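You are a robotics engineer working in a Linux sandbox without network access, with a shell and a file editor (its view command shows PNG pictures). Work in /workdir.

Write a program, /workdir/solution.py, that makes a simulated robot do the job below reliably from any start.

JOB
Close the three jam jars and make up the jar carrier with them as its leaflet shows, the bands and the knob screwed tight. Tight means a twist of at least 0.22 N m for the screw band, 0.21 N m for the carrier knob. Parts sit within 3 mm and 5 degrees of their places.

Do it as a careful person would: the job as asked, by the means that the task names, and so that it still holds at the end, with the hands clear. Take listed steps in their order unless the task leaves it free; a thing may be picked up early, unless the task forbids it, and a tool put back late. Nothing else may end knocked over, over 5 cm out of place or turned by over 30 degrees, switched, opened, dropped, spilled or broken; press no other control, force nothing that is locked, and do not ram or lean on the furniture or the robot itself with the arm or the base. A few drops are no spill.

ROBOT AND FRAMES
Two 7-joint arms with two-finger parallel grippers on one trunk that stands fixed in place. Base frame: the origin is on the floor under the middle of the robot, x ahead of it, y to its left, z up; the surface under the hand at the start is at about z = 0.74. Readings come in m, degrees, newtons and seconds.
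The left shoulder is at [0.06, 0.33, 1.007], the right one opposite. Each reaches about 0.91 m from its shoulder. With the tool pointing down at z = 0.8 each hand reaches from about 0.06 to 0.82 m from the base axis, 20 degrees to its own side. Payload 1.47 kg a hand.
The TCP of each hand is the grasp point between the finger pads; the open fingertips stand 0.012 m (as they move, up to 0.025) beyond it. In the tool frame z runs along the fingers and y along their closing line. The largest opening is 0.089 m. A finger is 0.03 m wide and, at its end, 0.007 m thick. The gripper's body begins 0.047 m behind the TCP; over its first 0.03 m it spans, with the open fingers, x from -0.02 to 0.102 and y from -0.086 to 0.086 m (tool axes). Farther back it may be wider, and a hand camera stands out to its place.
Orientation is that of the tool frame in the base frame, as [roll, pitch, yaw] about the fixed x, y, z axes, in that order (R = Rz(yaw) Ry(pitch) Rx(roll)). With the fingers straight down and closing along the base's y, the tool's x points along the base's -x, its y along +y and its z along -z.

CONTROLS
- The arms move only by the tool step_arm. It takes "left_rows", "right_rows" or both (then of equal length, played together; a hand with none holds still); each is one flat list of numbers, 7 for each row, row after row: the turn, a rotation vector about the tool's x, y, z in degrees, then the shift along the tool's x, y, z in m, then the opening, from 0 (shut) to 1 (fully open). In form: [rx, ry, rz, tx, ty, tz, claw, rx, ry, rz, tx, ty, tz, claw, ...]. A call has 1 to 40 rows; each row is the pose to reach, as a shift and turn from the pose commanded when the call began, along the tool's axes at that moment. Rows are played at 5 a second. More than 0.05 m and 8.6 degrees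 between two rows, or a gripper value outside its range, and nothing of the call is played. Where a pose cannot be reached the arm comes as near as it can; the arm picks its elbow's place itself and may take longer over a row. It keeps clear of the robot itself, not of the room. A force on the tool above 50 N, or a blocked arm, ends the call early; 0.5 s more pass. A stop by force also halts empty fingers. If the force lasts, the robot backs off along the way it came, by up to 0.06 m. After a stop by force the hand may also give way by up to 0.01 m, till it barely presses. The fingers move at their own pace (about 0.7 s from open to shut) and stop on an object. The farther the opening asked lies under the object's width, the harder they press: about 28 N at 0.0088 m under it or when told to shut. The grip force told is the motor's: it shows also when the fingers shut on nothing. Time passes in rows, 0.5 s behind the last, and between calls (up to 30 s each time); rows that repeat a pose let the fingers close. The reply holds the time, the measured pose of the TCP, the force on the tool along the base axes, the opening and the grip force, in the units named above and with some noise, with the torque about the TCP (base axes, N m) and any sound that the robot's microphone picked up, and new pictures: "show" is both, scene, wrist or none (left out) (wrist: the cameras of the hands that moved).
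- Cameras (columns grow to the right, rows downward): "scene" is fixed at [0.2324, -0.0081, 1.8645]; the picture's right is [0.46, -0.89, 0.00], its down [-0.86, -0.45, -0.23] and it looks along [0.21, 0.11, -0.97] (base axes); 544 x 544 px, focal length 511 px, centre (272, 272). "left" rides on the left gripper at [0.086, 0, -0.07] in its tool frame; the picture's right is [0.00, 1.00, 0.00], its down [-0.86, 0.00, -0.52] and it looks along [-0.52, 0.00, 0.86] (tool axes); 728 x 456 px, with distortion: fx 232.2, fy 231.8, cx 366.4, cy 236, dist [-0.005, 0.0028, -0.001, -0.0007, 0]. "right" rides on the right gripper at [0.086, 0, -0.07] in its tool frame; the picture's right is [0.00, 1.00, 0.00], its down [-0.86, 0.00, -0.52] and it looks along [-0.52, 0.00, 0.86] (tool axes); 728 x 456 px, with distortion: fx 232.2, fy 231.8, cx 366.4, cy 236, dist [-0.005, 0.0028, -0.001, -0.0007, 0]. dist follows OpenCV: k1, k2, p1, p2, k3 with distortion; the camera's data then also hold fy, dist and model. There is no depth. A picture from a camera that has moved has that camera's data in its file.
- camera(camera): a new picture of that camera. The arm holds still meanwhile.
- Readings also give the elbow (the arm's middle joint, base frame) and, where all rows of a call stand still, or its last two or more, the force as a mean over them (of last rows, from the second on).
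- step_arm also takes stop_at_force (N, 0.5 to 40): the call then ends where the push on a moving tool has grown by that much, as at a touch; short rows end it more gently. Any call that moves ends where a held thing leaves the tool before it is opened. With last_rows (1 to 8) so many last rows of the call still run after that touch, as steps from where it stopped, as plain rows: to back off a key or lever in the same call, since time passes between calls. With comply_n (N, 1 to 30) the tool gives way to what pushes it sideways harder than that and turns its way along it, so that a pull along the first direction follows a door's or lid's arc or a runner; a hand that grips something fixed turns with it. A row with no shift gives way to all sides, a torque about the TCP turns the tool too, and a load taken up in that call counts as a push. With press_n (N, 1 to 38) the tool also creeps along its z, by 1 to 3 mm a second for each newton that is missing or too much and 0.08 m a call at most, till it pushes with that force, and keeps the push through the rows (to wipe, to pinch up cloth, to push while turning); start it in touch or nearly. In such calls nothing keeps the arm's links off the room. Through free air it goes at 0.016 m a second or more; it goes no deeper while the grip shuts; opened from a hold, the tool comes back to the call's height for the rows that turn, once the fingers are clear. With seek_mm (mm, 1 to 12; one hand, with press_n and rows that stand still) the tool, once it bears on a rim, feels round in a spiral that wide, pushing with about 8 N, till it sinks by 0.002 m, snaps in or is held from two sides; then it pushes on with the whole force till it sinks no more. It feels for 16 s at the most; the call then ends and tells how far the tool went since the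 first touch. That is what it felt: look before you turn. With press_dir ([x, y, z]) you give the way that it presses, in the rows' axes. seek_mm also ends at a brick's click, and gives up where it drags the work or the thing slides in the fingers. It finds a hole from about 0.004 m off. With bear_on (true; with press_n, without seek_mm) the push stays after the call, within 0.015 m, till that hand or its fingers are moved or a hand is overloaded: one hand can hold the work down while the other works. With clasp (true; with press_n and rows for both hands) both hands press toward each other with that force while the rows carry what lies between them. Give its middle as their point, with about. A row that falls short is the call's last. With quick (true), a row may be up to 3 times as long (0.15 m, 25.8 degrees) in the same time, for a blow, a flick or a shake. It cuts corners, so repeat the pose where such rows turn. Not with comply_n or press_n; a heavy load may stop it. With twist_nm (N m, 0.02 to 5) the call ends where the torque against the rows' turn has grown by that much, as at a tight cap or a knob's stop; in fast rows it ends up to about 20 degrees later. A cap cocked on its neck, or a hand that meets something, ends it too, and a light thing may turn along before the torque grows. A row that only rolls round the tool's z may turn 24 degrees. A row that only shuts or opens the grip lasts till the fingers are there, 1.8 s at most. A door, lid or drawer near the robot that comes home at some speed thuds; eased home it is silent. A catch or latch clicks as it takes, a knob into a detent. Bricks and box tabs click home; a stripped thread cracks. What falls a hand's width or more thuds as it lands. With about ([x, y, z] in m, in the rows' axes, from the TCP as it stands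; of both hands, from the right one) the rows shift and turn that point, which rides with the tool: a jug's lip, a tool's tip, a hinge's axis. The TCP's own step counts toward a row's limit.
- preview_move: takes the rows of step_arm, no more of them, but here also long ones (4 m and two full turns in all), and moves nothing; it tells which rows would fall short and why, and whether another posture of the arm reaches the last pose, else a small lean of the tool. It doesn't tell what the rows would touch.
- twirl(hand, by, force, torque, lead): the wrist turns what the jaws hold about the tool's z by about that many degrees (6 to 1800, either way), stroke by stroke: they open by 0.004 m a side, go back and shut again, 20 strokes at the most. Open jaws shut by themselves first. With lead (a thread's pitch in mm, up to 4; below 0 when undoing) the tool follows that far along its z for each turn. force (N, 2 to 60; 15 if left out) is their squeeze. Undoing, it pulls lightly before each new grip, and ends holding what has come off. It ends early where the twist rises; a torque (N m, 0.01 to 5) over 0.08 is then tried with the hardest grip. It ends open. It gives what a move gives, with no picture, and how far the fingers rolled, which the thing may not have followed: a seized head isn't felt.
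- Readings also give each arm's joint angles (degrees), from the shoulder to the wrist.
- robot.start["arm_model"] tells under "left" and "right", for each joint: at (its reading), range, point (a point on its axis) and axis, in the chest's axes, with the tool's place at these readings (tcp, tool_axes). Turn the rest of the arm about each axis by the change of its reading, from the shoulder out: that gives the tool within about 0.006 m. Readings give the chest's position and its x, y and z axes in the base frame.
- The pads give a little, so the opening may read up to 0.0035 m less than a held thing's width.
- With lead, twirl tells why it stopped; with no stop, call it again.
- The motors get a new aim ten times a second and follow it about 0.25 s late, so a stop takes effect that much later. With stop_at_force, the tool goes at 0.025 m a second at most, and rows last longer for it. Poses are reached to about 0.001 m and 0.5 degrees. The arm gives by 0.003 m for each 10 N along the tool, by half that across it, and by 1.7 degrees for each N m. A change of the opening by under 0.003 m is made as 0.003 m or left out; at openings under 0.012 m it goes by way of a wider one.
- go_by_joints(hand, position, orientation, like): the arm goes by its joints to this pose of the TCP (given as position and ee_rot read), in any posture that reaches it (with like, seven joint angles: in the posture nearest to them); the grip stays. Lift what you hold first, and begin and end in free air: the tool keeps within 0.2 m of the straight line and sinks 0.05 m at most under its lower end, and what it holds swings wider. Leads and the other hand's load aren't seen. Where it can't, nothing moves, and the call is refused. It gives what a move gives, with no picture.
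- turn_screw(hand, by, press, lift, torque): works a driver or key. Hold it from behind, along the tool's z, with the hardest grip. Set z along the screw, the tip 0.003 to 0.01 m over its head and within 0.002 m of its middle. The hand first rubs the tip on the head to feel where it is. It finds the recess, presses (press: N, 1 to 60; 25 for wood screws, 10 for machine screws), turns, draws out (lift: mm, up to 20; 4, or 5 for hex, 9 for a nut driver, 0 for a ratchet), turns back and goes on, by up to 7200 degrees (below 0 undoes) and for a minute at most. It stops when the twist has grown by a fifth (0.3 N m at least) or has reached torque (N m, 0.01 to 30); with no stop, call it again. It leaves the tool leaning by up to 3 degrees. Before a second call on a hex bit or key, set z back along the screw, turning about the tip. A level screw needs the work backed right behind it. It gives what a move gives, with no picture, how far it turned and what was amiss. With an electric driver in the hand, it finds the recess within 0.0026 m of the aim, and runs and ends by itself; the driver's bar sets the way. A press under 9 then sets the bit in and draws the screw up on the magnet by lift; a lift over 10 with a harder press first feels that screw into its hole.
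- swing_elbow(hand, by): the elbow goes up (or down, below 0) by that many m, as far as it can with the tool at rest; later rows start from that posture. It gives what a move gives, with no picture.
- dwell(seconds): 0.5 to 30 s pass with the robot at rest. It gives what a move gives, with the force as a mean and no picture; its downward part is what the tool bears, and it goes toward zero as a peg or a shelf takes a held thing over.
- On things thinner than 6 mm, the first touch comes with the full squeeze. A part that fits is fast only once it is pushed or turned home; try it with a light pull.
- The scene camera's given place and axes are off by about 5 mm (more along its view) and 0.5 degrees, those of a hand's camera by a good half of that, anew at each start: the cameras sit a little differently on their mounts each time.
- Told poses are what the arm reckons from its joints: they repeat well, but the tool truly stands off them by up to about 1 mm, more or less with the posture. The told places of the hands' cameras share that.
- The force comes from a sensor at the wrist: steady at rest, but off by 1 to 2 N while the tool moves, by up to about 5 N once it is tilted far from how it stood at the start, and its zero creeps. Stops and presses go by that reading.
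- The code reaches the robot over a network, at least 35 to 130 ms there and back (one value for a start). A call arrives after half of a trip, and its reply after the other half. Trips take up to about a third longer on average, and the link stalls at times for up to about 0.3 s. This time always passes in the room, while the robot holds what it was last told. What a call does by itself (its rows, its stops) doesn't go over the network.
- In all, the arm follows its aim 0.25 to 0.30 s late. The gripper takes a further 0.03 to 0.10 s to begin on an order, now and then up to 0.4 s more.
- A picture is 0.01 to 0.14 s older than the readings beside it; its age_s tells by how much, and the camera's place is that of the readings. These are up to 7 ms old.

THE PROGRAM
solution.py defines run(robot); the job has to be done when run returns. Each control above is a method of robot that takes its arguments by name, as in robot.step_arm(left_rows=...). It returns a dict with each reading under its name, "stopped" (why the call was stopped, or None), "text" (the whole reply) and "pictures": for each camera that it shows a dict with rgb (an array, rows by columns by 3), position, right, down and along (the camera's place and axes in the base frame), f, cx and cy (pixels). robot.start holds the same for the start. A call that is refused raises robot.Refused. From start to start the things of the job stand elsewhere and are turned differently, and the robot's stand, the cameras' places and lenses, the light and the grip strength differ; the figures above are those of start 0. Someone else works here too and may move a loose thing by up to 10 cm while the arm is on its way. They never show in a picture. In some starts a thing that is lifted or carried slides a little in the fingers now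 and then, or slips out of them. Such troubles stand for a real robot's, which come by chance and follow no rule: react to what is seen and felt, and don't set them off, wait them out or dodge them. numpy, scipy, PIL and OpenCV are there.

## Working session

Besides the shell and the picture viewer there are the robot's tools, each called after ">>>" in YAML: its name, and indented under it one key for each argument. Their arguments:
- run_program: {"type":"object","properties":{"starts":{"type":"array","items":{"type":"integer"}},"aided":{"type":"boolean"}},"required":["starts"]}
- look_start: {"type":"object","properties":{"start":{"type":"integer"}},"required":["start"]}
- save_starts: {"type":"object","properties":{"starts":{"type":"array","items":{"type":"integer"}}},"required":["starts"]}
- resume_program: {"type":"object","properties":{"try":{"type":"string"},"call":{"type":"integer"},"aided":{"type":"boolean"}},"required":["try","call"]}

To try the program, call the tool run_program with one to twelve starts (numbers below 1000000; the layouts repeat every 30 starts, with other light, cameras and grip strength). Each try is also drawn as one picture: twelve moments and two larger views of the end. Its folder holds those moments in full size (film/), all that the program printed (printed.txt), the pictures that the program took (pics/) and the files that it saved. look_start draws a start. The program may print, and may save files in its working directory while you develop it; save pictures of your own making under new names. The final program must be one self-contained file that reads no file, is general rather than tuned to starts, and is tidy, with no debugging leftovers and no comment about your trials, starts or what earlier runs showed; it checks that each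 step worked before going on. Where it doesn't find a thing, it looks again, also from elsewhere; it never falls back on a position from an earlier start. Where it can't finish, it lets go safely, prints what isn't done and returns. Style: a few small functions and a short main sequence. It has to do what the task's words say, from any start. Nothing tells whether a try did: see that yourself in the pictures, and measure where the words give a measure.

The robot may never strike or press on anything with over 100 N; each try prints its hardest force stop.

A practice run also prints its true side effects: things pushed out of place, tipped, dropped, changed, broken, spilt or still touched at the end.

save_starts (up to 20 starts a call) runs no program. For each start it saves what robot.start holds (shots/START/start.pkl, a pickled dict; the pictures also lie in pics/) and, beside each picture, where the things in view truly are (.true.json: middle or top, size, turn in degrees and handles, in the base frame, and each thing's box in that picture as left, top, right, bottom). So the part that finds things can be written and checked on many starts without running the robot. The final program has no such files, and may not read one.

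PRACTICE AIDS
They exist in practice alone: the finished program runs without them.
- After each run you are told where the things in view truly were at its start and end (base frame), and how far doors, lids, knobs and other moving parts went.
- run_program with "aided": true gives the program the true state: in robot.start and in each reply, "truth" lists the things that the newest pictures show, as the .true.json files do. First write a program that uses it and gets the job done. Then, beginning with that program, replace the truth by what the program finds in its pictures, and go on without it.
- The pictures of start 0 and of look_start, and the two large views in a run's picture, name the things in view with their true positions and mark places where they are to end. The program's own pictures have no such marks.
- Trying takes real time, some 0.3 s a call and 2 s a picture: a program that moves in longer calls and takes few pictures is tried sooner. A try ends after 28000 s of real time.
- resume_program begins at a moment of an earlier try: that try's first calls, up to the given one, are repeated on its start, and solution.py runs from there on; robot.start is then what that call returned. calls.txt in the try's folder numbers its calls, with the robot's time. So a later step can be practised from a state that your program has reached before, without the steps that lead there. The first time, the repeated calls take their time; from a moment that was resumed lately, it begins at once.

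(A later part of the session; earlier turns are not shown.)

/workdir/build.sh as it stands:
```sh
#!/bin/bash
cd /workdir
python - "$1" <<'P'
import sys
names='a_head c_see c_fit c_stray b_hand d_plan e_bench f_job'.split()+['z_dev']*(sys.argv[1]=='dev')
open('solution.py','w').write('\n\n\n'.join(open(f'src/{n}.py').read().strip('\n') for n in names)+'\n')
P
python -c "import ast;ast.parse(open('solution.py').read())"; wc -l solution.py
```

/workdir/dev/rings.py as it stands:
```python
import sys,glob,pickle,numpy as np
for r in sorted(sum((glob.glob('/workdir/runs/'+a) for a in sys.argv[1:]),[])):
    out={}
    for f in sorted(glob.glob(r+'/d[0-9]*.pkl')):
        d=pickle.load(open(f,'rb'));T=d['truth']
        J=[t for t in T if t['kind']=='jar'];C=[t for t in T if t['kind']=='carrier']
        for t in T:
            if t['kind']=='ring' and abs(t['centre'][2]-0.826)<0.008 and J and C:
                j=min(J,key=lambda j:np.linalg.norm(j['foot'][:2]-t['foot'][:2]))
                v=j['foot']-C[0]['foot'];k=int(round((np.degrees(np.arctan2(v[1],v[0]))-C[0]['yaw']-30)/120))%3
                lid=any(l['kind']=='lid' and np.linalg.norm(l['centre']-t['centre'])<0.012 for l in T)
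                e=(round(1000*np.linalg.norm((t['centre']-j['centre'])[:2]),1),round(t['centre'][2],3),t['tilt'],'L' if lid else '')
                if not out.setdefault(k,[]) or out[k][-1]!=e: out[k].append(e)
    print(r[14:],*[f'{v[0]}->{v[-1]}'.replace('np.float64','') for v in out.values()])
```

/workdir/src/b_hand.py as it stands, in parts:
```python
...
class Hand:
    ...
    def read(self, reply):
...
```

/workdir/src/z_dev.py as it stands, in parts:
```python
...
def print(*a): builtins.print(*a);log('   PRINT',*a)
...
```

```bash
cd /workdir && python dev/rep.py '051*' | grep -v "no longer where\|LOC jar take\|made up" | cut -c1-170 | head -70; python dev/rings.py '051*' | cut -c1-220
```

```text
== 051_start123 861
   477.2  HOLD lid grasp<take 0.002 [-0.7 -0.3 2.3 -0.6] share 0.83 TRUE (([ 0.1, -0.3, -0. ]), 0)
   494.2  HOLD lid review_hold<put_on 0.002 [ 2.4 -0.4 0.6 2.5] share 0.51 TRUE (([-1. , 0.1, 4.3]), 0)
   494.2  HOLD lid review_hold<put_on 0.012 [-0.4 0. 5.4 1.1] share 0.72 TRUE (([-1. , 0.1, 4.3]), 0)
   502.8  LOC lid <lambda><check_seated<fit [0.6145 0.0107 0.826 ] share 0.48 moved [ 0.6 -1.9] ERR [ 0.5 -2.3 0. ] 0
   1076.8  HOLD closed jar review_hold<turn_band 0.002 [ 1.6 0.2 -1.7 -0.3] share 0.77 TRUE (([ 0.6, 0. , -0.5]), 0)
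   1129.4  HOLD sleeve grasp<take 0.002 [-1.4 -0. 2.5 0.1] share 0.93 TRUE (([-0.7, -0.8, -0.1]), 0)
   1143.2  HOLD sleeve review_hold<put_on 0.002 [ 2.3 -0.3 -1.7 -2.9] share 0.77 TRUE (([-0.9, -0.7, -0.3]), 0)
   1147.7  SHORT sleeve 74.3
   1159.0  SEEK [ 2.3 4. -72.7]
   1176.7  HOLD knob grasp<take 0.002 [-1. -0.3 2.2 0.3] share 0.77 TRUE (([-0.4, -0.7, -0. ]), 0)
   1383.9  HEIGHT knob [0.6428 0.068 0.8769] share 0.69 [0.644 0.068 0.875]
   twists [0.41, 0.57, 0.54, 0.41] loc err p50/p95 [0.8 1.4]
== 051_start129 878
   162.2  SHORT jar 16.7
   165.6  SEEK [ -1.3 0.1 -16.8]
   200.8  HOLD jar review_hold<put_on 0.002 [ 1.2 -0.4 -1.6 2.8] share 0.62 TRUE (([-0.3, -0.1, -0.1]), 0)
   206.7  SHORT jar 17.5
   225.2  SEEK [ -1.6 0.5 -15.9]
   808.9  HOLD band review_hold<put_on 0.002 [ 0.3 0.2 -1.4 -1.3] share 0.75 TRUE (([ 0.8, 0.8, -1.6]), 1)
   808.9  HOLD band review_hold<put_on 0.012 [ 0.3 0.2 -1.4 -1.3] share 0.75 TRUE (([ 0.8, 0.8, -1.6]), 1)
   816.3  SHORT band 3.1
   1254.3  SHORT knob 2.9
   1419.6  HEIGHT knob [0.5555 0.1443 0.8727] share 0.67 [0.554 0.145 0.875]
   twists [0.47, 0.5, 0.49, 0.39] loc err p50/p95 [0.8 1.6]
== 051_start132 908
   144.7 l carry<bring<put_on [0.4928, 0.3233, 0.8404] [-179.7, 0.1, 0.0] ...  w 0.0381 q 32 4 stopped in row 5 (left hand): the held thing left the tool; the commanded p
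   146.2  PRINT Looking again: the jar slipped out of the fingers
   185.4  LOC jar <lambda><look_at_seat<fit None share 0.17 moved None ERR None 0
   541.2  HOLD lid review_hold<bring 0.002 [-0.7 0.4 2.7 0.2] share 0.75 TRUE (([ 0.3, -0.4, 1.9]), 1)
   541.2  HOLD lid review_hold<bring 0.012 [-0.7 0.4 2.8 0.1] share 0.75 TRUE (([ 0.3, -0.4, 1.9]), 1)
   581.4  HOLD lid grasp<take 0.002 [ 0.3 0. -1.2 -5.9] share 0.81 TRUE (([-0.4, -0.1, -0.2]), 0)
   598.4  LOC mouth see_seat<put_on<fit None share 0.42 moved None ERR None 0
   844.9  SHORT band 16.6
   863.1  SEEK [ 3.8 1.8 -18.8]
   949.2  LOC closed jar spot<take<fit [0.448 0.1288 0.748 ] share 0.77 moved [-1.8 -1.1] ERR [-2. -1.2 0. ] 0
   952.7  LOC closed jar take<fit<insist [0.4479 0.1288 0.748 ] share 0.64 moved [-0.1 0. ] ERR [-2.1 -1.2 0. ] 0
   956.7  HOLD closed jar grasp<take 0.002 [-0.8 -0.1 0.4 1.4] share 0.55 TRUE (([-2.4, 0.1, 0.5]), 0)
   1026.8  LOC closed jar <lambda><check_seated<fit [0.4477 0.1293 0.748 ] share 0.64 moved [ 1. -0.6] ERR [-2.3 -0.7 0. ] 0
   1470.8  HEIGHT knob [0.5075 0.1103 0.8744] share 0.70 [0.507 0.11 0.875]
   twists [0.41, 0.46, 0.48, 0.43] loc err p50/p95 [0.7 1.5]
== 051_start133 846
   747.7  SHORT band 3.7
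   765.0  SEEK [-1.7 -1.2 -4.7]
   1181.2  HOLD sleeve review_hold<put_on 0.002 [-0.3 -0.2 0.7 -0.1] share 0.94 TRUE (([0. , 0.1, 0.2]), 4)
   1181.2  HOLD sleeve review_hold<put_on 0.012 [-0.3 -0.2 0.7 -0.1] share 0.94 TRUE (([0. , 0.1, 0.2]), 4)
   1189.3  SHORT sleeve 72.0
   1199.3  SEEK [ -1.7 -1.9 -72.5]
   1412.4  HEIGHT knob [0.6172 0.0934 0.8734] share 0.64 [0.616 0.094 0.875]
   twists [0.45, 0.53, 0.49, 0.44] loc err p50/p95 [1.  1.7]
== 051_start134 894
   246.1  HOLD ring review_hold<bring 0.002 [ 0.1 -0.4 -2.8 0.3] share 0.82 TRUE (([ 0.6, -0.8, -2.7]), 0)
   246.1  HOLD ring review_hold<bring 0.012 [ 0.1 -0.4 -2.8 0.3] share 0.82 TRUE (([ 0.6, -0.8, -2.7]), 0)
   754.7  SHORT band -5.2
   1167.6  LOC knob take<fit<insist None share 0.00 moved None ERR None 0
   1401.4  HEIGHT knob [0.4811 0.1539 0.8753] share 0.69 [0.482 0.154 0.875]
   twists [0.42, 0.44, 0.58, 0.41] loc err p50/p95 [0.5 1.2]
== 051_start135 880
   121.7  HOLD jar review_hold<put_on 0.002 [ 0.2 0.2 -0.9 3. ] share 0.59 TRUE (([-0.6, -0.1, -0. ]), 0)
   741.1  HOLD closed jar review_hold<bring 0.002 [ 0. 0.1 0.1 -0.8] share 0.80 TRUE (([-2.4, 0.5, 1.1]), 1)
   741.1  HOLD closed jar review_hold<bring 0.012 [-0. 0.1 0.1 -0.8] share 0.83 TRUE (([-2.4, 0.5, 1.1]), 1)
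   1426.1  HEIGHT knob [ 0.4579 -0.0146 0.8752] share 0.73 [ 0.458 -0.014 0.875]
   twists [0.45, 0.41, 0.51, 0.48] loc err p50/p95 [0.5 1.2]
== 051_start136 869
   504.6  LOC lid <lambda><check_seated<fit [0.4455 0.1041 0.826 ] share 0.52 moved [-1.5 1.3] ERR [-2.5 1.1 0. ] 0
   798.5  SHORT band 4.9
   815.9  SEEK [-1.5 3.3 -5.2]
   1416.5  HEIGHT knob [0.5079 0.1068 0.8757] share 0.69 [0.509 0.107 0.875]
   twists [0.59, 0.41, 0.44, 0.47] loc err p50/p95 [0.6 1.4]
== 051_start137 844
051_start123 ((1.0), (0.824), 0, '')->((1.0), (0.824), 0, 'L') ((1.4), (0.824), 0, '')->((0.0), (0.824), 0, 'L') ((1.0), (0.824), 0, '')->((0.0), (0.824), 0, 'L')
051_start129 ((0.0), (0.824), 0, '')->((1.0), (0.824), 0, 'L') ((0.0), (0.824), 0, '')->((0.0), (0.824), 0, 'L') ((0.0), (0.824), 0, '')->((1.4), (0.824), 0, 'L')
051_start132 ((0.0), (0.824), 0, '')->((1.0), (0.824), 0, 'L') ((1.0), (0.824), 0, '')->((1.0), (0.824), 0, 'L') ((0.0), (0.824), 0, '')->((0.0), (0.824), 0, 'L')
051_start133 ((1.0), (0.824), 0, '')->((1.0), (0.824), 0, 'L') ((0.0), (0.824), 0, '')->((0.0), (0.824), 0, 'L') ((1.0), (0.824), 0, '')->((1.0), (0.824), 0, 'L')
051_start134 ((1.0), (0.824), 0, '')->((0.0), (0.824), 0, 'L') ((0.0), (0.824), 0, '')->((0.0), (0.824), 0, 'L') ((1.0), (0.824), 0, '')->((0.0), (0.824), 0, 'L')
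051_start135 ((0.0), (0.824), 0, '')->((1.4), (0.824), 0, 'L') ((0.0), (0.824), 0, '')->((1.0), (0.824), 0, 'L') ((0.0), (0.824), 0, '')->((1.0), (0.824), 0, 'L')
051_start136 ((1.4), (0.824), 0, '')->((1.0), (0.824), 0, 'L') ((0.0), (0.824), 0, '')->((1.0), (0.824), 0, 'L') ((1.0), (0.824), 0, '')->((1.4), (0.824), 0, 'L')
051_start137 ((1.4), (0.824), 0, '')->((0.0), (0.824), 0, 'L') ((1.0), (0.824), 0, '')->((0.0), (0.824), 0, 'L') ((0.0), (0.824), 0, '')->((0.0), (0.824), 0, 'L')
051_start138 ((1.0), (0.824), 0, '')->((0.0), (0.824), 0, 'L') ((1.4), (0.824), 0, '')->((1.0), (0.824), 0, 'L') ((1.0), (0.824), 0, '')->((1.0), (0.824), 0, 'L')
051_start139 ((0.0), (0.824), 0, '')->((1.0), (0.824), 0, 'L') ((1.0), (0.824), 0, '')->((1.0), (0.824), 0, 'L') ((0.0), (0.824), 0, '')->((0.0), (0.824), 0, 'L')
```

View /workdir/runs/051_start132/film.png

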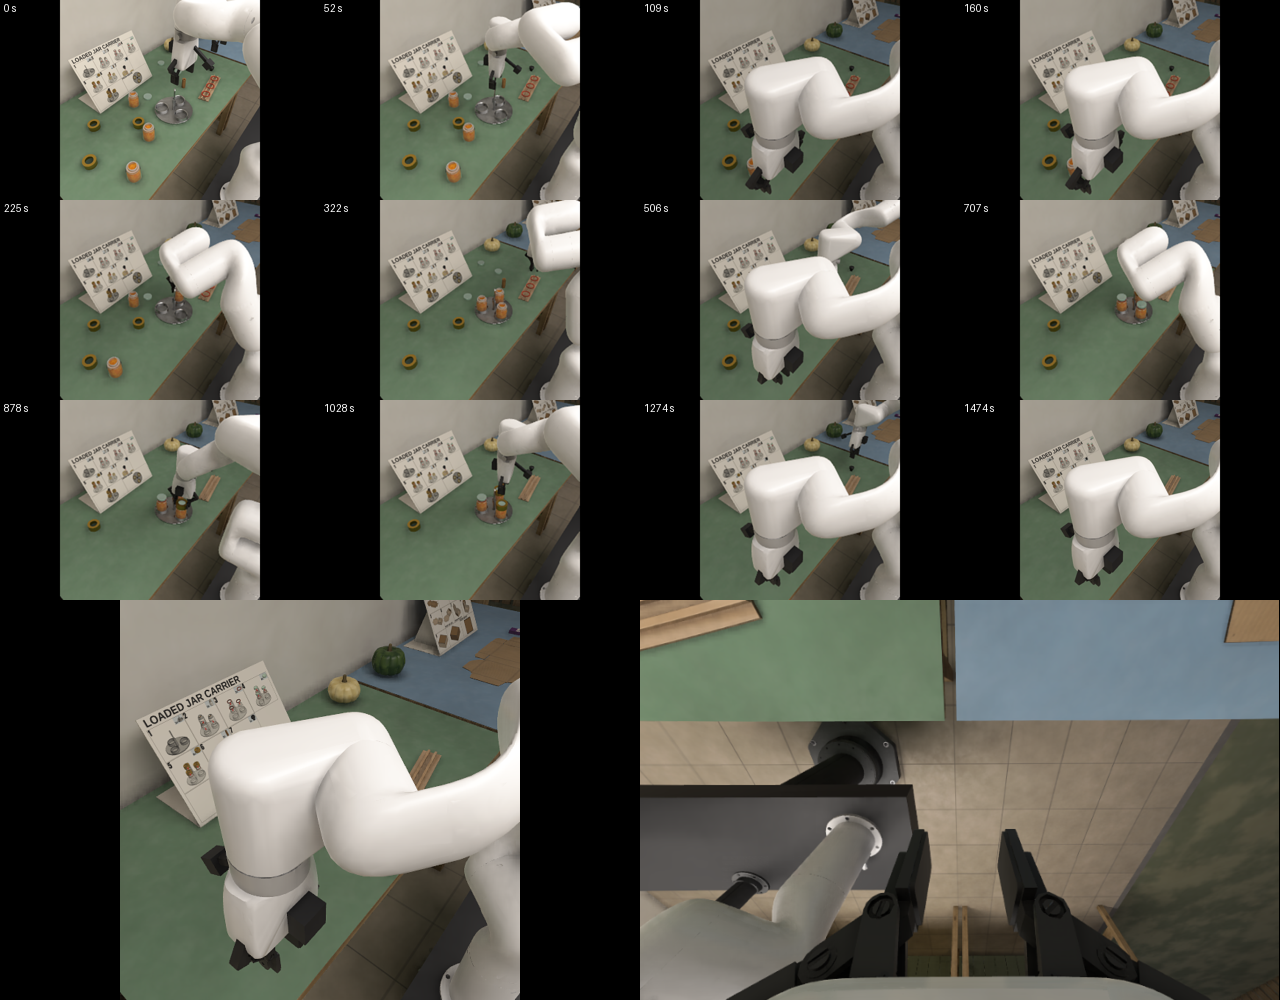

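>>> run_program:
  starts: [150,151,152,153,154,155,156,157,158,160,161,165]
  aided: true

```text
start 150: the program ran to its end; ended at 1550 s after 677 calls; force stops 0; side effects: none; picture: runs/052_start150/film.png
truly, at the start (base frame, m): jar carrier middle [0.5, 0.09, 0.813], turned -90.0 degrees; glass-top jar middle [0.508, 0.4, 0.782], turned -78.0 degrees; sealing ring middle [0.486, -0.15, 0.756], turned -74.0 degrees; glass disc lid middle [0.65, 0.142, 0.746], turned 21.0 degrees; glass-top jar middle [0.523, 0.244, 0.782], turned 69.0 degrees; sealing ring middle [0.508, -0.229, 0.756], turned -74.0 degrees; glass disc lid middle [0.335, 0.083, 0.746], turned 23.0 degrees; glass-top jar middle [0.352, 0.518, 0.782], turned 145.0 degrees; sealing ring middle [0.53, -0.308, 0.756], turned -74.0 degrees; glass disc lid middle [0.679, -0.134, 0.746], turned 153.0 degrees; wooden sleeve middle [0.71, -0.265, 0.77], turned 14.0 degrees; screw band middle [0.63, 0.279, 0.753], turned -92.0 degrees; screw band middle [0.34, 0.17, 0.753], turned -157.0 degrees; screw band middle [0.405, 0.266, 0.753], turned -57.0 degrees; carrier knob middle [0.315, -0.12, 0.755], turned -16.0 degrees; ribbed drying board middle [0.508, -0.229, 0.747], turned -74.0 degrees
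truly, at the end (base frame, m): jar carrier middle [0.5, 0.09, 0.813], turned -90.0 degrees; glass-top jar middle [0.438, 0.09, 0.79], turned 161.0 degrees; glass disc lid middle [0.532, 0.037, 0.832], turned -87.0 degrees; glass-top jar middle [0.533, 0.144, 0.79], turned -160.0 degrees; glass disc lid middle [0.532, 0.144, 0.832], turned 159.0 degrees; glass-top jar middle [0.532, 0.037, 0.79], turned 118.0 degrees; glass disc lid middle [0.439, 0.089, 0.832], turned -104.0 degrees; wooden sleeve middle [0.501, 0.091, 0.845], turned 44.0 degrees; screw band middle [0.533, 0.144, 0.827], turned 178.0 degrees; screw band middle [0.438, 0.09, 0.827], turned -62.0 degrees; screw band middle [0.532, 0.037, 0.827], turned 160.0 degrees; carrier knob middle [0.5, 0.09, 0.89], turned -25.0 degrees
Looking again: the jar is no longer where it stood
The carrier is made up; the bands and the knob are tight.

start 151: the program ran to its end; ended at 1352 s after 609 calls; force stops 0; side effects: none; picture: runs/052_start151/film.png
truly, at the start (base frame, m): jar carrier middle [0.561, 0.086, 0.813], turned -92.0 degrees; glass-top jar middle [0.519, 0.537, 0.782], turned -5.0 degrees; sealing ring middle [0.551, -0.09, 0.756], turned -95.0 degrees; glass disc lid middle [0.424, -0.114, 0.746], turned -53.0 degrees; glass-top jar middle [0.762, 0.185, 0.782], turned -108.0 degrees; sealing ring middle [0.544, -0.171, 0.756], turned -95.0 degrees; glass disc lid middle [0.72, 0.051, 0.746], turned 2.0 degrees; glass-top jar middle [0.448, 0.262, 0.782], turned -162.0 degrees; sealing ring middle [0.537, -0.253, 0.756], turned -95.0 degrees; glass disc lid middle [0.724, -0.121, 0.746], turned -165.0 degrees; wooden sleeve middle [0.779, -0.228, 0.77],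 turned 22.0 degrees; screw band middle [0.537, 0.254, 0.753], turned -91.0 degrees; screw band middle [0.72, 0.3, 0.753], turned 18.0 degrees; screw band middle [0.705, 0.429, 0.753], turned 14.0 degrees; carrier knob middle [0.633, -0.13, 0.755], turned 102.0 degrees
truly, at the end (base frame, m): jar carrier middle [0.561, 0.086, 0.813], turned -92.0 degrees; glass-top jar middle [0.499, 0.089, 0.79], turned -140.0 degrees; glass disc lid middle [0.595, 0.138, 0.832], turned 67.0 degrees; glass-top jar middle [0.595, 0.138, 0.79], turned -120.0 degrees; glass disc lid middle [0.499, 0.089, 0.832], turned -52.0 degrees; glass-top jar middle [0.59, 0.03, 0.79], turned -146.0 degrees; glass disc lid middle [0.591, 0.03, 0.832], turned -143.0 degrees; wooden sleeve middle [0.561, 0.086, 0.845], turned 12.0 degrees; screw band middle [0.59, 0.03, 0.827], turned 126.0 degrees; screw band middle [0.595, 0.138, 0.827], turned -97.0 degrees; screw band middle [0.499, 0.089, 0.827], turned 104.0 degrees; carrier knob middle [0.561, 0.086, 0.89], turned 110.0 degrees
The carrier is made up; the bands and the knob are tight.

start 152: the program ran to its end; ended at 1502 s after 642 calls; force stops 0; side effects: none; picture: runs/052_start152/film.png
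truly, at the start (base frame, m): jar carrier middle [0.55, 0.04, 0.813], turned -90.0 degrees; glass-top jar middle [0.609, 0.247, 0.782], turned 59.0 degrees; sealing ring middle [0.578, -0.161, 0.756], turned -83.0 degrees; glass disc lid middle [0.388, -0.015, 0.746], turned 149.0 degrees; glass-top jar middle [0.399, 0.327, 0.782], turned -37.0 degrees; sealing ring middle [0.588, -0.242, 0.756], turned -83.0 degrees; glass disc lid middle [0.704, -0.07, 0.746], turned 43.0 degrees; glass-top jar middle [0.73, 0.187, 0.782], turned -160.0 degrees; sealing ring middle [0.599, -0.323, 0.756], turned -83.0 degrees; glass disc lid middle [0.7, -0.172, 0.746], turned 14.0 degrees; wooden sleeve middle [0.542, 0.178, 0.77], turned 166.0 degrees; screw band middle [0.433, 0.207, 0.753], turned -18.0 degrees; screw band middle [0.625, 0.437, 0.753], turned 63.0 degrees; screw band middle [0.735, 0.36, 0.753], turned 5.0 degrees; carrier knob middle [0.726, 0.062, 0.755], turned -114.0 degrees; ribbed drying board middle [0.588, -0.242, 0.747], turned -83.0 degrees
truly, at the end (base frame, m): jar carrier middle [0.55, 0.04, 0.813], turned -90.0 degrees; glass-top jar middle [0.489, 0.04, 0.79], turned -54.0 degrees; glass disc lid middle [0.581, 0.095, 0.832], turned 174.0 degrees; glass-top jar middle [0.582, -0.014, 0.79], turned 82.0 degrees; glass disc lid middle [0.582, -0.013, 0.832], turned 178.0 degrees; glass-top jar middle [0.581, 0.094, 0.79], turned -24.0 degrees; glass disc lid middle [0.489, 0.04, 0.832], turned 119.0 degrees; wooden sleeve middle [0.55, 0.04, 0.845], turned 55.0 degrees; screw band middle [0.582, -0.014, 0.827], turned -35.0 degrees; screw band middle [0.489, 0.04, 0.827], turned 153.0 degrees; screw band middle [0.581, 0.094, 0.827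], turned -157.0 degrees; carrier knob middle [0.55, 0.04, 0.89], turned -126.0 degrees
Looking again: the band is no longer where it stood
The carrier is made up; the bands and the knob are tight.

start 153: the program ran to its end; ended at 1407 s after 617 calls; force stops 0; side effects: none; picture: runs/052_start153/film.png
truly, at the start (base frame, m): jar carrier middle [0.644, 0.068, 0.813], turned 92.0 degrees; glass-top jar middle [0.397, 0.052, 0.782], turned -34.0 degrees; sealing ring middle [0.483, -0.132, 0.756], turned -84.0 degrees; glass disc lid middle [0.393, -0.259, 0.746], turned 162.0 degrees; glass-top jar middle [0.572, 0.364, 0.782], turned 90.0 degrees; sealing ring middle [0.492, -0.213, 0.756], turned -84.0 degrees; glass disc lid middle [0.374, -0.05, 0.746], turned -161.0 degrees; glass-top jar middle [0.533, 0.502, 0.782], turned 140.0 degrees; sealing ring middle [0.5, -0.295, 0.756], turned -84.0 degrees; glass disc lid middle [0.561, -0.408, 0.746], turned -41.0 degrees; wooden sleeve middle [0.709, -0.233, 0.77], turned 49.0 degrees; screw band middle [0.427, 0.17, 0.753], turned 144.0 degrees; screw band middle [0.467, 0.279, 0.753], turned 160.0 degrees; screw band middle [0.569, 0.25, 0.753], turned 114.0 degrees; carrier knob middle [0.635, -0.299, 0.755], turned -2.0 degrees; ribbed drying board middle [0.492, -0.213, 0.747], turned -84.0 degrees
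truly, at the end (base frame, m): jar carrier middle [0.644, 0.068, 0.813], turned 92.0 degrees; glass-top jar middle [0.615, 0.015, 0.79], turned -50.0 degrees; glass disc lid middle [0.613, 0.12, 0.832], turned -4.0 degrees; glass-top jar middle [0.613, 0.12, 0.79], turned -86.0 degrees; glass disc lid middle [0.708, 0.07, 0.832], turned 155.0 degrees; glass-top jar middle [0.707, 0.07, 0.79], turned 46.0 degrees; glass disc lid middle [0.616, 0.015, 0.832], turned -54.0 degrees; wooden sleeve middle [0.644, 0.068, 0.845], turned 100.0 degrees; screw band middle [0.707, 0.07, 0.827], turned -114.0 degrees; screw band middle [0.615, 0.015, 0.827], turned -36.0 degrees; screw band middle [0.613, 0.12, 0.827], turned 81.0 degrees; carrier knob middle [0.644, 0.068, 0.89], turned 8.0 degrees
The carrier is made up; the bands and the knob are tight.

start 154: the program ran to its end; ended at 1426 s after 635 calls; force stops 0; side effects: none; picture: runs/052_start154/film.png
truly, at the start (base frame, m): jar carrier middle [0.707, -0.032, 0.813], turned -81.0 degrees; glass-top jar middle [0.543, 0.067, 0.782], turned 96.0 degrees; sealing ring middle [0.564, -0.211, 0.756], turned -85.0 degrees; glass disc lid middle [0.46, -0.277, 0.746], turned 91.0 degrees; glass-top jar middle [0.449, 0.211, 0.782], turned -50.0 degrees; sealing ring middle [0.571, -0.293, 0.756], turned -85.0 degrees; glass disc lid middle [0.866, -0.315, 0.746], turned -104.0 degrees; glass-top jar middle [0.454, 0.43, 0.782], turned 73.0 degrees; sealing ring middle [0.579, -0.374, 0.756], turned -85.0 degrees; glass disc lid middle [0.434, -0.049, 0.746], turned -10.0 degrees; wooden sleeve middle [0.658, -0.422, 0.77], turned -30.0 degrees; screw band middle [0.451, 0.111,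 0.753], turned 136.0 degrees; screw band middle [0.656, 0.239, 0.753], turned 38.0 degrees; screw band middle [0.627, 0.456, 0.753], turned 43.0 degrees; carrier knob middle [0.51, -0.054, 0.755], turned 124.0 degrees; ribbed drying board middle [0.571, -0.293, 0.747], turned -85.0 degrees
truly, at the end (base frame, m): jar carrier middle [0.668, -0.015, 0.813], turned -75.0 degrees; glass-top jar middle [0.712, -0.06, 0.79], turned 67.0 degrees; glass disc lid middle [0.712, -0.06, 0.832], turned 132.0 degrees; glass-top jar middle [0.685, 0.045, 0.79], turned 100.0 degrees; glass disc lid middle [0.609, -0.03, 0.832], turned -3.0 degrees; glass-top jar middle [0.608, -0.031, 0.79], turned -38.0 degrees; glass disc lid middle [0.685, 0.045, 0.832], turned 112.0 degrees; wooden sleeve middle [0.668, -0.015, 0.845], turned 14.0 degrees; screw band middle [0.712, -0.06, 0.827], turned -41.0 degrees; screw band middle [0.685, 0.045, 0.827], turned -48.0 degrees; screw band middle [0.608, -0.031, 0.827], turned 156.0 degrees; carrier knob middle [0.668, -0.015, 0.89], turned -26.0 degrees
The carrier is made up; the bands and the knob are tight.

start 155: the program ran to its end; ended at 1353 s after 594 calls; force stops 0; side effects: none; picture: runs/052_start155/film.png
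truly, at the start (base frame, m): jar carrier middle [0.505, 0.135, 0.813], turned -98.0 degrees; glass-top jar middle [0.725, 0.266, 0.782], turned 17.0 degrees; sealing ring middle [0.48, -0.038, 0.756], turned -90.0 degrees; glass disc lid middle [0.805, -0.117, 0.746], turned -179.0 degrees; glass-top jar middle [0.39, 0.461, 0.782], turned 73.0 degrees; sealing ring middle [0.48, -0.12, 0.756], turned -90.0 degrees; glass disc lid middle [0.566, -0.098, 0.746], turned -111.0 degrees; glass-top jar middle [0.69, 0.453, 0.782], turned -167.0 degrees; sealing ring middle [0.48, -0.202, 0.756], turned -90.0 degrees; glass disc lid middle [0.377, -0.07, 0.746], turned -93.0 degrees; wooden sleeve middle [0.398, -0.127, 0.77], turned -67.0 degrees; screw band middle [0.448, 0.347, 0.753], turned -24.0 degrees; screw band middle [0.587, 0.371, 0.753], turned -112.0 degrees; screw band middle [0.627, 0.585, 0.753], turned 15.0 degrees; carrier knob middle [0.371, -0.182, 0.755], turned -145.0 degrees; ribbed drying board middle [0.48, -0.12, 0.747], turned -90.0 degrees
truly, at the end (base frame, m): jar carrier middle [0.505, 0.135, 0.813], turned -98.0 degrees; glass-top jar middle [0.544, 0.183, 0.79], turned 138.0 degrees; glass disc lid middle [0.529, 0.076, 0.832], turned -106.0 degrees; glass-top jar middle [0.528, 0.076, 0.79], turned 48.0 degrees; glass disc lid middle [0.445, 0.144, 0.832], turned 71.0 degrees; glass-top jar middle [0.444, 0.143, 0.79], turned 68.0 degrees; glass disc lid middle [0.543, 0.183, 0.832], turned -53.0 degrees; wooden sleeve middle [0.506, 0.135, 0.845], turned -56.0 degrees; screw band middle [0.528, 0.076, 0.827], turned 179.0 degrees; screw band middle [0.444, 0.143, 0.827], turned -23.0 degrees; screw band middle [0.544, 0.183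, 0.827], turned -122.0 degrees; carrier knob middle [0.505, 0.135, 0.89], turned -135.0 degrees
The carrier is made up; the bands and the knob are tight.

start 156: the program ran to its end; ended at 1451 s after 633 calls; force stops 0; side effects: none; picture: runs/052_start156/film.png
truly, at the start (base frame, m): jar carrier middle [0.502, 0.133, 0.813], turned 88.0 degrees; glass-top jar middle [0.735, 0.117, 0.782], turned -122.0 degrees; sealing ring middle [0.465, -0.063, 0.756], turned -98.0 degrees; glass disc lid middle [0.637, -0.178, 0.746], turned -98.0 degrees; glass-top jar middle [0.551, 0.32, 0.782], turned 89.0 degrees; sealing ring middle [0.454, -0.144, 0.756], turned -98.0 degrees; glass disc lid middle [0.7, -0.104, 0.746], turned -102.0 degrees; glass-top jar middle [0.66, 0.315, 0.782], turned 138.0 degrees; sealing ring middle [0.443, -0.225, 0.756], turned -98.0 degrees; glass disc lid middle [0.575, -0.287, 0.746], turned 71.0 degrees; wooden sleeve middle [0.584, -0.005, 0.77], turned -138.0 degrees; screw band middle [0.674, 0.224, 0.753], turned 10.0 degrees; screw band middle [0.485, 0.42, 0.753], turned 148.0 degrees; screw band middle [0.813, 0.433, 0.753], turned 121.0 degrees; carrier knob middle [0.756, 0.017, 0.755], turned -77.0 degrees; ribbed drying board middle [0.454, -0.144, 0.747], turned -98.0 degrees
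truly, at the end (base frame, m): jar carrier middle [0.502, 0.133, 0.813], turned 88.0 degrees; glass-top jar middle [0.564, 0.13, 0.79], turned -42.0 degrees; glass disc lid middle [0.564, 0.13, 0.832], turned -8.0 degrees; glass-top jar middle [0.469, 0.081, 0.79], turned 29.0 degrees; glass disc lid middle [0.469, 0.082, 0.832], turned -142.0 degrees; glass-top jar middle [0.474, 0.187, 0.79], turned -37.0 degrees; glass disc lid middle [0.473, 0.187, 0.832], turned -144.0 degrees; wooden sleeve middle [0.502, 0.133, 0.845], turned -128.0 degrees; screw band middle [0.474, 0.187, 0.827], turned -21.0 degrees; screw band middle [0.469, 0.081, 0.827], turned -67.0 degrees; screw band middle [0.564, 0.13, 0.827], turned -34.0 degrees; carrier knob middle [0.502, 0.133, 0.89], turned -76.0 degrees
The carrier is made up; the bands and the knob are tight.

start 157: the program ran to its end; ended at 1403 s after 617 calls; force stops 0; side effects: none; picture: runs/052_start157/film.png
truly, at the start (base frame, m): jar carrier middle [0.617, -0.057, 0.813], turned -89.0 degrees; glass-top jar middle [0.609, 0.186, 0.782], turned -170.0 degrees; sealing ring middle [0.428, -0.161, 0.756], turned -90.0 degrees; glass disc lid middle [0.734, -0.39, 0.746], turned 129.0 degrees; glass-top jar middle [0.788, 0.048, 0.782], turned -41.0 degrees; sealing ring middle [0.428, -0.243, 0.756], turned -90.0 degrees; glass disc lid middle [0.553, -0.414, 0.746], turned 126.0 degrees; glass-top jar middle [0.518, 0.124, 0.782], turned -20.0 degrees; sealing ring middle [0.428, -0.325, 0.756], turned -90.0 degrees; glass disc lid middle [0.738, -0.209, 0.746], turned -98.0 degrees; wooden sleeve middle [0.593, 0.1, 0.77], turned 144.0 degrees; screw band middle [0.435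, -0.023, 0.753], turned -37.0 degrees; screw band middle [0.557, 0.353, 0.753], turned 118.0 degrees; screw band middle [0.747, 0.243, 0.753], turned -17.0 degrees; carrier knob middle [0.539, -0.248, 0.755], turned 86.0 degrees; ribbed drying board middle [0.428, -0.243, 0.747], turned -90.0 degrees
truly, at the end (base frame, m): jar carrier middle [0.618, -0.057, 0.813], turned -89.0 degrees; glass-top jar middle [0.556, -0.057, 0.79], turned -12.0 degrees; glass disc lid middle [0.556, -0.058, 0.832], turned 164.0 degrees; glass-top jar middle [0.649, -0.002, 0.79], turned 148.0 degrees; glass disc lid middle [0.649, -0.003, 0.832], turned 46.0 degrees; glass-top jar middle [0.65, -0.11, 0.79], turned -61.0 degrees; glass disc lid middle [0.651, -0.11, 0.832], turned -70.0 degrees; wooden sleeve middle [0.618, -0.057, 0.845], turned 134.0 degrees; screw band middle [0.65, -0.11, 0.827], turned 134.0 degrees; screw band middle [0.556, -0.057, 0.827], turned 119.0 degrees; screw band middle [0.649, -0.002, 0.827], turned 67.0 degrees; carrier knob middle [0.618, -0.057, 0.89], turned 96.0 degrees
The carrier is made up; the bands and the knob are tight.

start 158: the program ran to its end; ended at 1425 s after 620 calls; force stops 0; side effects: none; picture: runs/052_start158/film.png
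truly, at the start (base frame, m): jar carrier middle [0.51, 0.083, 0.813], turned 177.0 degrees; glass-top jar middle [0.696, 0.013, 0.782], turned 164.0 degrees; sealing ring middle [0.506, -0.136, 0.756], turned -98.0 degrees; glass disc lid middle [0.63, -0.088, 0.746], turned -69.0 degrees; glass-top jar middle [0.509, 0.331, 0.782], turned -16.0 degrees; sealing ring middle [0.495, -0.217, 0.756], turned -98.0 degrees; glass disc lid middle [0.735, -0.116, 0.746], turned 154.0 degrees; glass-top jar middle [0.482, 0.549, 0.782], turned -65.0 degrees; sealing ring middle [0.484, -0.298, 0.756], turned -98.0 degrees; glass disc lid middle [0.807, -0.226, 0.746], turned -77.0 degrees; wooden sleeve middle [0.591, -0.246, 0.77], turned -129.0 degrees; screw band middle [0.726, 0.266, 0.753], turned 61.0 degrees; screw band middle [0.396, 0.393, 0.753], turned -143.0 degrees; screw band middle [0.641, 0.422, 0.753], turned -60.0 degrees; carrier knob middle [0.64, 0.25, 0.755], turned 140.0 degrees; ribbed drying board middle [0.495, -0.217, 0.747], turned -98.0 degrees
truly, at the end (base frame, m): jar carrier middle [0.51, 0.083, 0.813], turned 177.0 degrees; glass-top jar middle [0.514, 0.144, 0.79], turned -86.0 degrees; glass disc lid middle [0.514, 0.145, 0.832], turned -61.0 degrees; glass-top jar middle [0.455, 0.055, 0.79], turned -99.0 degrees; glass disc lid middle [0.456, 0.054, 0.832], turned 46.0 degrees; glass-top jar middle [0.562, 0.048, 0.79], turned -63.0 degrees; glass disc lid middle [0.562, 0.048, 0.832], turned -26.0 degrees; wooden sleeve middle [0.509, 0.082, 0.845], turned -98.0 degrees; screw band middle [0.514, 0.144, 0.827], turned -67.0 degrees; screw band middle [0.455, 0.055, 0.827], turned -27.0 degrees; screw band middle [0.562,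 0.048, 0.827], turned 136.0 degrees; carrier knob middle [0.51, 0.083, 0.89], turned 109.0 degrees
Looking again: the jar is no longer where it stood
The carrier is made up; the bands and the knob are tight.

start 160: the program ran to its end; ended at 1457 s after 626 calls; force stops 0; side effects: none; picture: runs/052_start160/film.png
truly, at the start (base frame, m): jar carrier middle [0.561, 0.032, 0.813], turned -89.0 degrees; glass-top jar middle [0.575, 0.363, 0.782], turned 45.0 degrees; sealing ring middle [0.521, -0.165, 0.756], turned -100.0 degrees; glass disc lid middle [0.657, -0.16, 0.746], turned -98.0 degrees; glass-top jar middle [0.638, 0.202, 0.782], turned -68.0 degrees; sealing ring middle [0.506, -0.245, 0.756], turned -100.0 degrees; glass disc lid middle [0.395, -0.302, 0.746], turned 52.0 degrees; glass-top jar middle [0.389, 0.476, 0.782], turned -138.0 degrees; sealing ring middle [0.492, -0.326, 0.756], turned -100.0 degrees; glass disc lid middle [0.67, -0.314, 0.746], turned 102.0 degrees; wooden sleeve middle [0.747, 0.109, 0.77], turned 62.0 degrees; screw band middle [0.729, -0.065, 0.753], turned -178.0 degrees; screw band middle [0.449, 0.318, 0.753], turned 8.0 degrees; screw band middle [0.685, 0.358, 0.753], turned 126.0 degrees; carrier knob middle [0.809, -0.24, 0.755], turned -171.0 degrees; ribbed drying board middle [0.506, -0.245, 0.747], turned -100.0 degrees
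truly, at the end (base frame, m): jar carrier middle [0.561, 0.032, 0.813], turned -89.0 degrees; glass-top jar middle [0.5, 0.03, 0.79], turned -75.0 degrees; glass disc lid middle [0.594, -0.021, 0.832], turned -81.0 degrees; glass-top jar middle [0.592, 0.087, 0.79], turned 66.0 degrees; glass disc lid middle [0.591, 0.088, 0.832], turned 155.0 degrees; glass-top jar middle [0.594, -0.021, 0.79], turned -158.0 degrees; glass disc lid middle [0.5, 0.03, 0.832], turned -59.0 degrees; wooden sleeve middle [0.562, 0.032, 0.845], turned 78.0 degrees; screw band middle [0.592, 0.087, 0.827], turned 61.0 degrees; screw band middle [0.594, -0.021, 0.827], turned -145.0 degrees; screw band middle [0.5, 0.03, 0.827], turned -141.0 degrees; carrier knob middle [0.561, 0.032, 0.89], turned -149.0 degrees
The carrier is made up; the bands and the knob are tight.

start 161: the program ran to its end; ended at 1419 s after 615 calls; force stops 0; side effects: none; picture: runs/052_start161/film.png
truly, at the start (base frame, m): jar carrier middle [0.561, 0.12, 0.813], turned -92.0 degrees; glass-top jar middle [0.53, 0.502, 0.782], turned 41.0 degrees; sealing ring middle [0.495, -0.108, 0.756], turned -87.0 degrees; glass disc lid middle [0.365, -0.061, 0.746], turned -84.0 degrees; glass-top jar middle [0.417, 0.296, 0.782], turned 163.0 degrees; sealing ring middle [0.499, -0.19, 0.756], turned -87.0 degrees; glass disc lid middle [0.718, -0.076, 0.746], turned -168.0 degrees; glass-top jar middle [0.42, 0.399, 0.782], turned 173.0 degrees; sealing ring middle [0.503, -0.272, 0.756], turned -87.0 degrees; glass disc lid middle [0.601, -0.035, 0.746], turned -79.0 degrees; wooden sleeve middle [0.771, -0.175, 0.77], turned 97.0 degrees; screw band middle [0.66, 0.293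, 0.753], turned -179.0 degrees; screw band middle [0.725, 0.146, 0.753], turned -125.0 degrees; screw band middle [0.575, 0.362, 0.753], turned -1.0 degrees; carrier knob middle [0.575, -0.21, 0.755], turned -6.0 degrees; ribbed drying board middle [0.499, -0.19, 0.747], turned -87.0 degrees
truly, at the end (base frame, m): jar carrier middle [0.561, 0.12, 0.813], turned -92.0 degrees; glass-top jar middle [0.596, 0.172, 0.79], turned 154.0 degrees; glass disc lid middle [0.595, 0.172, 0.832], turned 48.0 degrees; glass-top jar middle [0.501, 0.123, 0.79], turned 58.0 degrees; glass disc lid middle [0.589, 0.064, 0.832], turned 115.0 degrees; glass-top jar middle [0.59, 0.064, 0.79], turned 64.0 degrees; glass disc lid middle [0.501, 0.122, 0.832], turned -95.0 degrees; wooden sleeve middle [0.561, 0.12, 0.845], turned 87.0 degrees; screw band middle [0.501, 0.123, 0.827], turned -60.0 degrees; screw band middle [0.596, 0.172, 0.827], turned 171.0 degrees; screw band middle [0.59, 0.064, 0.827], turned 134.0 degrees; carrier knob middle [0.561, 0.12, 0.89], turned 14.0 degrees
Looking again: the band is no longer where it stood
The carrier is made up; the bands and the knob are tight.

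start 165: the program ran to its end; ended at 1371 s after 597 calls; force stops 0; side effects: none; picture: runs/052_start165/film.png
truly, at the start (base frame, m): jar carrier middle [0.458, -0.014, 0.813], turned 98.0 degrees; glass-top jar middle [0.645, 0.356, 0.782], turned -15.0 degrees; sealing ring middle [0.425, -0.193, 0.756], turned -103.0 degrees; glass disc lid middle [0.729, -0.175, 0.746], turned 158.0 degrees; glass-top jar middle [0.395, 0.264, 0.782], turned 133.0 degrees; sealing ring middle [0.406, -0.273, 0.756], turned -103.0 degrees; glass disc lid middle [0.615, -0.228, 0.746], turned 39.0 degrees; glass-top jar middle [0.631, 0.256, 0.782], turned 59.0 degrees; sealing ring middle [0.387, -0.352, 0.756], turned -103.0 degrees; glass disc lid middle [0.711, -0.396, 0.746], turned -162.0 degrees; wooden sleeve middle [0.68, 0.164, 0.77], turned 159.0 degrees; screw band middle [0.541, 0.161, 0.753], turned 85.0 degrees; screw band middle [0.634, 0.097, 0.753], turned 84.0 degrees; screw band middle [0.527, 0.303, 0.753], turned 10.0 degrees; carrier knob middle [0.672, -0.096, 0.755], turned 125.0 degrees; ribbed drying board middle [0.406, -0.273, 0.747], turned -103.0 degrees
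truly, at the end (base frame, m): jar carrier middle [0.458, -0.014, 0.813], turned 98.0 degrees; glass-top jar middle [0.52, -0.005, 0.79], turned -53.0 degrees; glass disc lid middle [0.52, -0.005, 0.832], turned 139.0 degrees; glass-top jar middle [0.436, -0.073, 0.79], turned 96.0 degrees; glass disc lid middle [0.42, 0.034, 0.832], turned -175.0 degrees; glass-top jar middle [0.421, 0.034, 0.79], turned -109.0 degrees; glass disc lid middle [0.437, -0.073, 0.832], turned -158.0 degrees; wooden sleeve middle [0.458, -0.013, 0.845], turned 139.0 degrees; screw band middle [0.421, 0.034, 0.827], turned 71.0 degrees; screw band middle [0.52, -0.005, 0.827], turned -151.0 degrees; screw band middle [0.436, -0.073, 0.827], turned 177.0 degrees; carrier knob middle [0.458, -0.014, 0.89], turned 135.0 degrees
The carrier is made up; the bands and the knob are tight.
```

```bash
cd /workdir && python dev/rep.py '052*' | grep -E "^==|twists|SEEK|DEVERR|Traceback|heard|blocked" | cut -c1-120; python dev/rings.py '052*' | grep -o "\->([^L]*'L')" | sort | uniq -c; cp src/*.py old/c8/; ./build.sh; awk 'length>120{print FILENAME": "FNR": "length}' solution.py; python -m pyflakes solution.py 2>&1 | head; grep -n -i -E "truth|open\(|pickle|log\(|trial|debug|start [0-9]" solution.py | cut -c1-140
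```

```text
== 052_start150 930
   twists [0.49, 0.45, 0.41, 0.41] loc err p50/p95 [0.6 1.4]
== 052_start151 852
   twists [0.45, 0.41, 0.45, 0.41] loc err p50/p95 [0.5 1. ]
== 052_start152 896
   568.5  SEEK [-1.3 2. -6.7]
   twists [0.48, 0.49, 0.41, 0.47] loc err p50/p95 [0.6 1.1]
== 052_start153 866
   776.8  SEEK [-3.7 -3.2 -5.5]
   twists [0.46, 0.48, 0.52, 0.47] loc err p50/p95 [0.7 1.3]
== 052_start154 892
   818.7  SEEK [ 2.6 0.2 -6. ]
   twists [0.59, 0.49, 0.48, 0.43] loc err p50/p95 [0.7 1.4]
== 052_start155 838
   226.9  SEEK [ -0.4 -0.4 -16.4]
   twists [0.57, 0.53, 0.58, 0.48] loc err p50/p95 [0.9 1.4]
== 052_start156 886
   twists [0.41, 0.46, 0.5, 0.44] loc err p50/p95 [0.9 1.6]
== 052_start157 858
   twists [0.49, 0.56, 0.53, 0.43] loc err p50/p95 [0.9 1.7]
== 052_start158 869
   1008.9  SEEK [-3.5 0.1 -5.1]
   twists [0.48, 0.49, 0.47, 0.43] loc err p50/p95 [0.9 1.6]
== 052_start160 875
   785.2  SEEK [ 0.7 4.3 -4.3]
   1209.3  SEEK [ 4.7 0.6 -72.7]
   twists [0.48, 0.49, 0.48, 0.41] loc err p50/p95 [0.4 1.2]
== 052_start161 863
   1251.2  SEEK [-3. -2.2 -4.7]
   twists [0.59, 0.45, 0.57, 0.41] loc err p50/p95 [1.1 1.8]
== 052_start165 840
   twists [0.46, 0.44, 0.48, 0.46] loc err p50/p95 [0.9 1.8]
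     14 ->((0.0), (0.824), 0, 'L')
     18 ->((1.0), (0.824), 0, 'L')
      4 ->((1.4), (0.824), 0, 'L')
1408 solution.py
solution.py: 140: 121
solution.py: 416: 121
solution.py: 1051: 121
solution.py: 1150: 121
solution.py: 1261: 121
solution.py: 1330: 122
python3.13: No module named pyflakes
167:        red, green, blue = cv2.split(np.log(rgb + 4))
171:        self.smooth = cv2.GaussianBlur(np.log(rgb + 20), (0, 0), 0.7)
796:                cost = awry + (abs(tilt) + abs(upright)) / 300 - 0.15 * np.log(depth) - 30 * free
```

```bash
cd /workdir && python - <<'E'
import ast,re
s=''.join(open(f'src/{n}.py').read() for n in 'a_head c_see c_fit c_stray b_hand d_plan e_bench f_job'.split())
t=ast.parse(s)
names=[n.name for n in ast.walk(t) if isinstance(n,(ast.FunctionDef,ast.ClassDef))]+[n.targets[0].id for n in t.body if isinstance(n,ast.Assign)]
print('unused:',[n for n in names if len(re.findall(r'\b'+n+r'\b',s))<2])
print('longest:',sorted(((n.end_lineno-n.lineno+1,n.name) for n in ast.walk(t) if isinstance(n,ast.FunctionDef)),reverse=True)[:6])
E
```

```text
unused: []
longest: [(30, 'draw_carrier_near'), (27, 'stray_grip'), (27, 'calibrate'), (25, 'take'), (24, 'tighten_band'), (23, 'carry')]
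```

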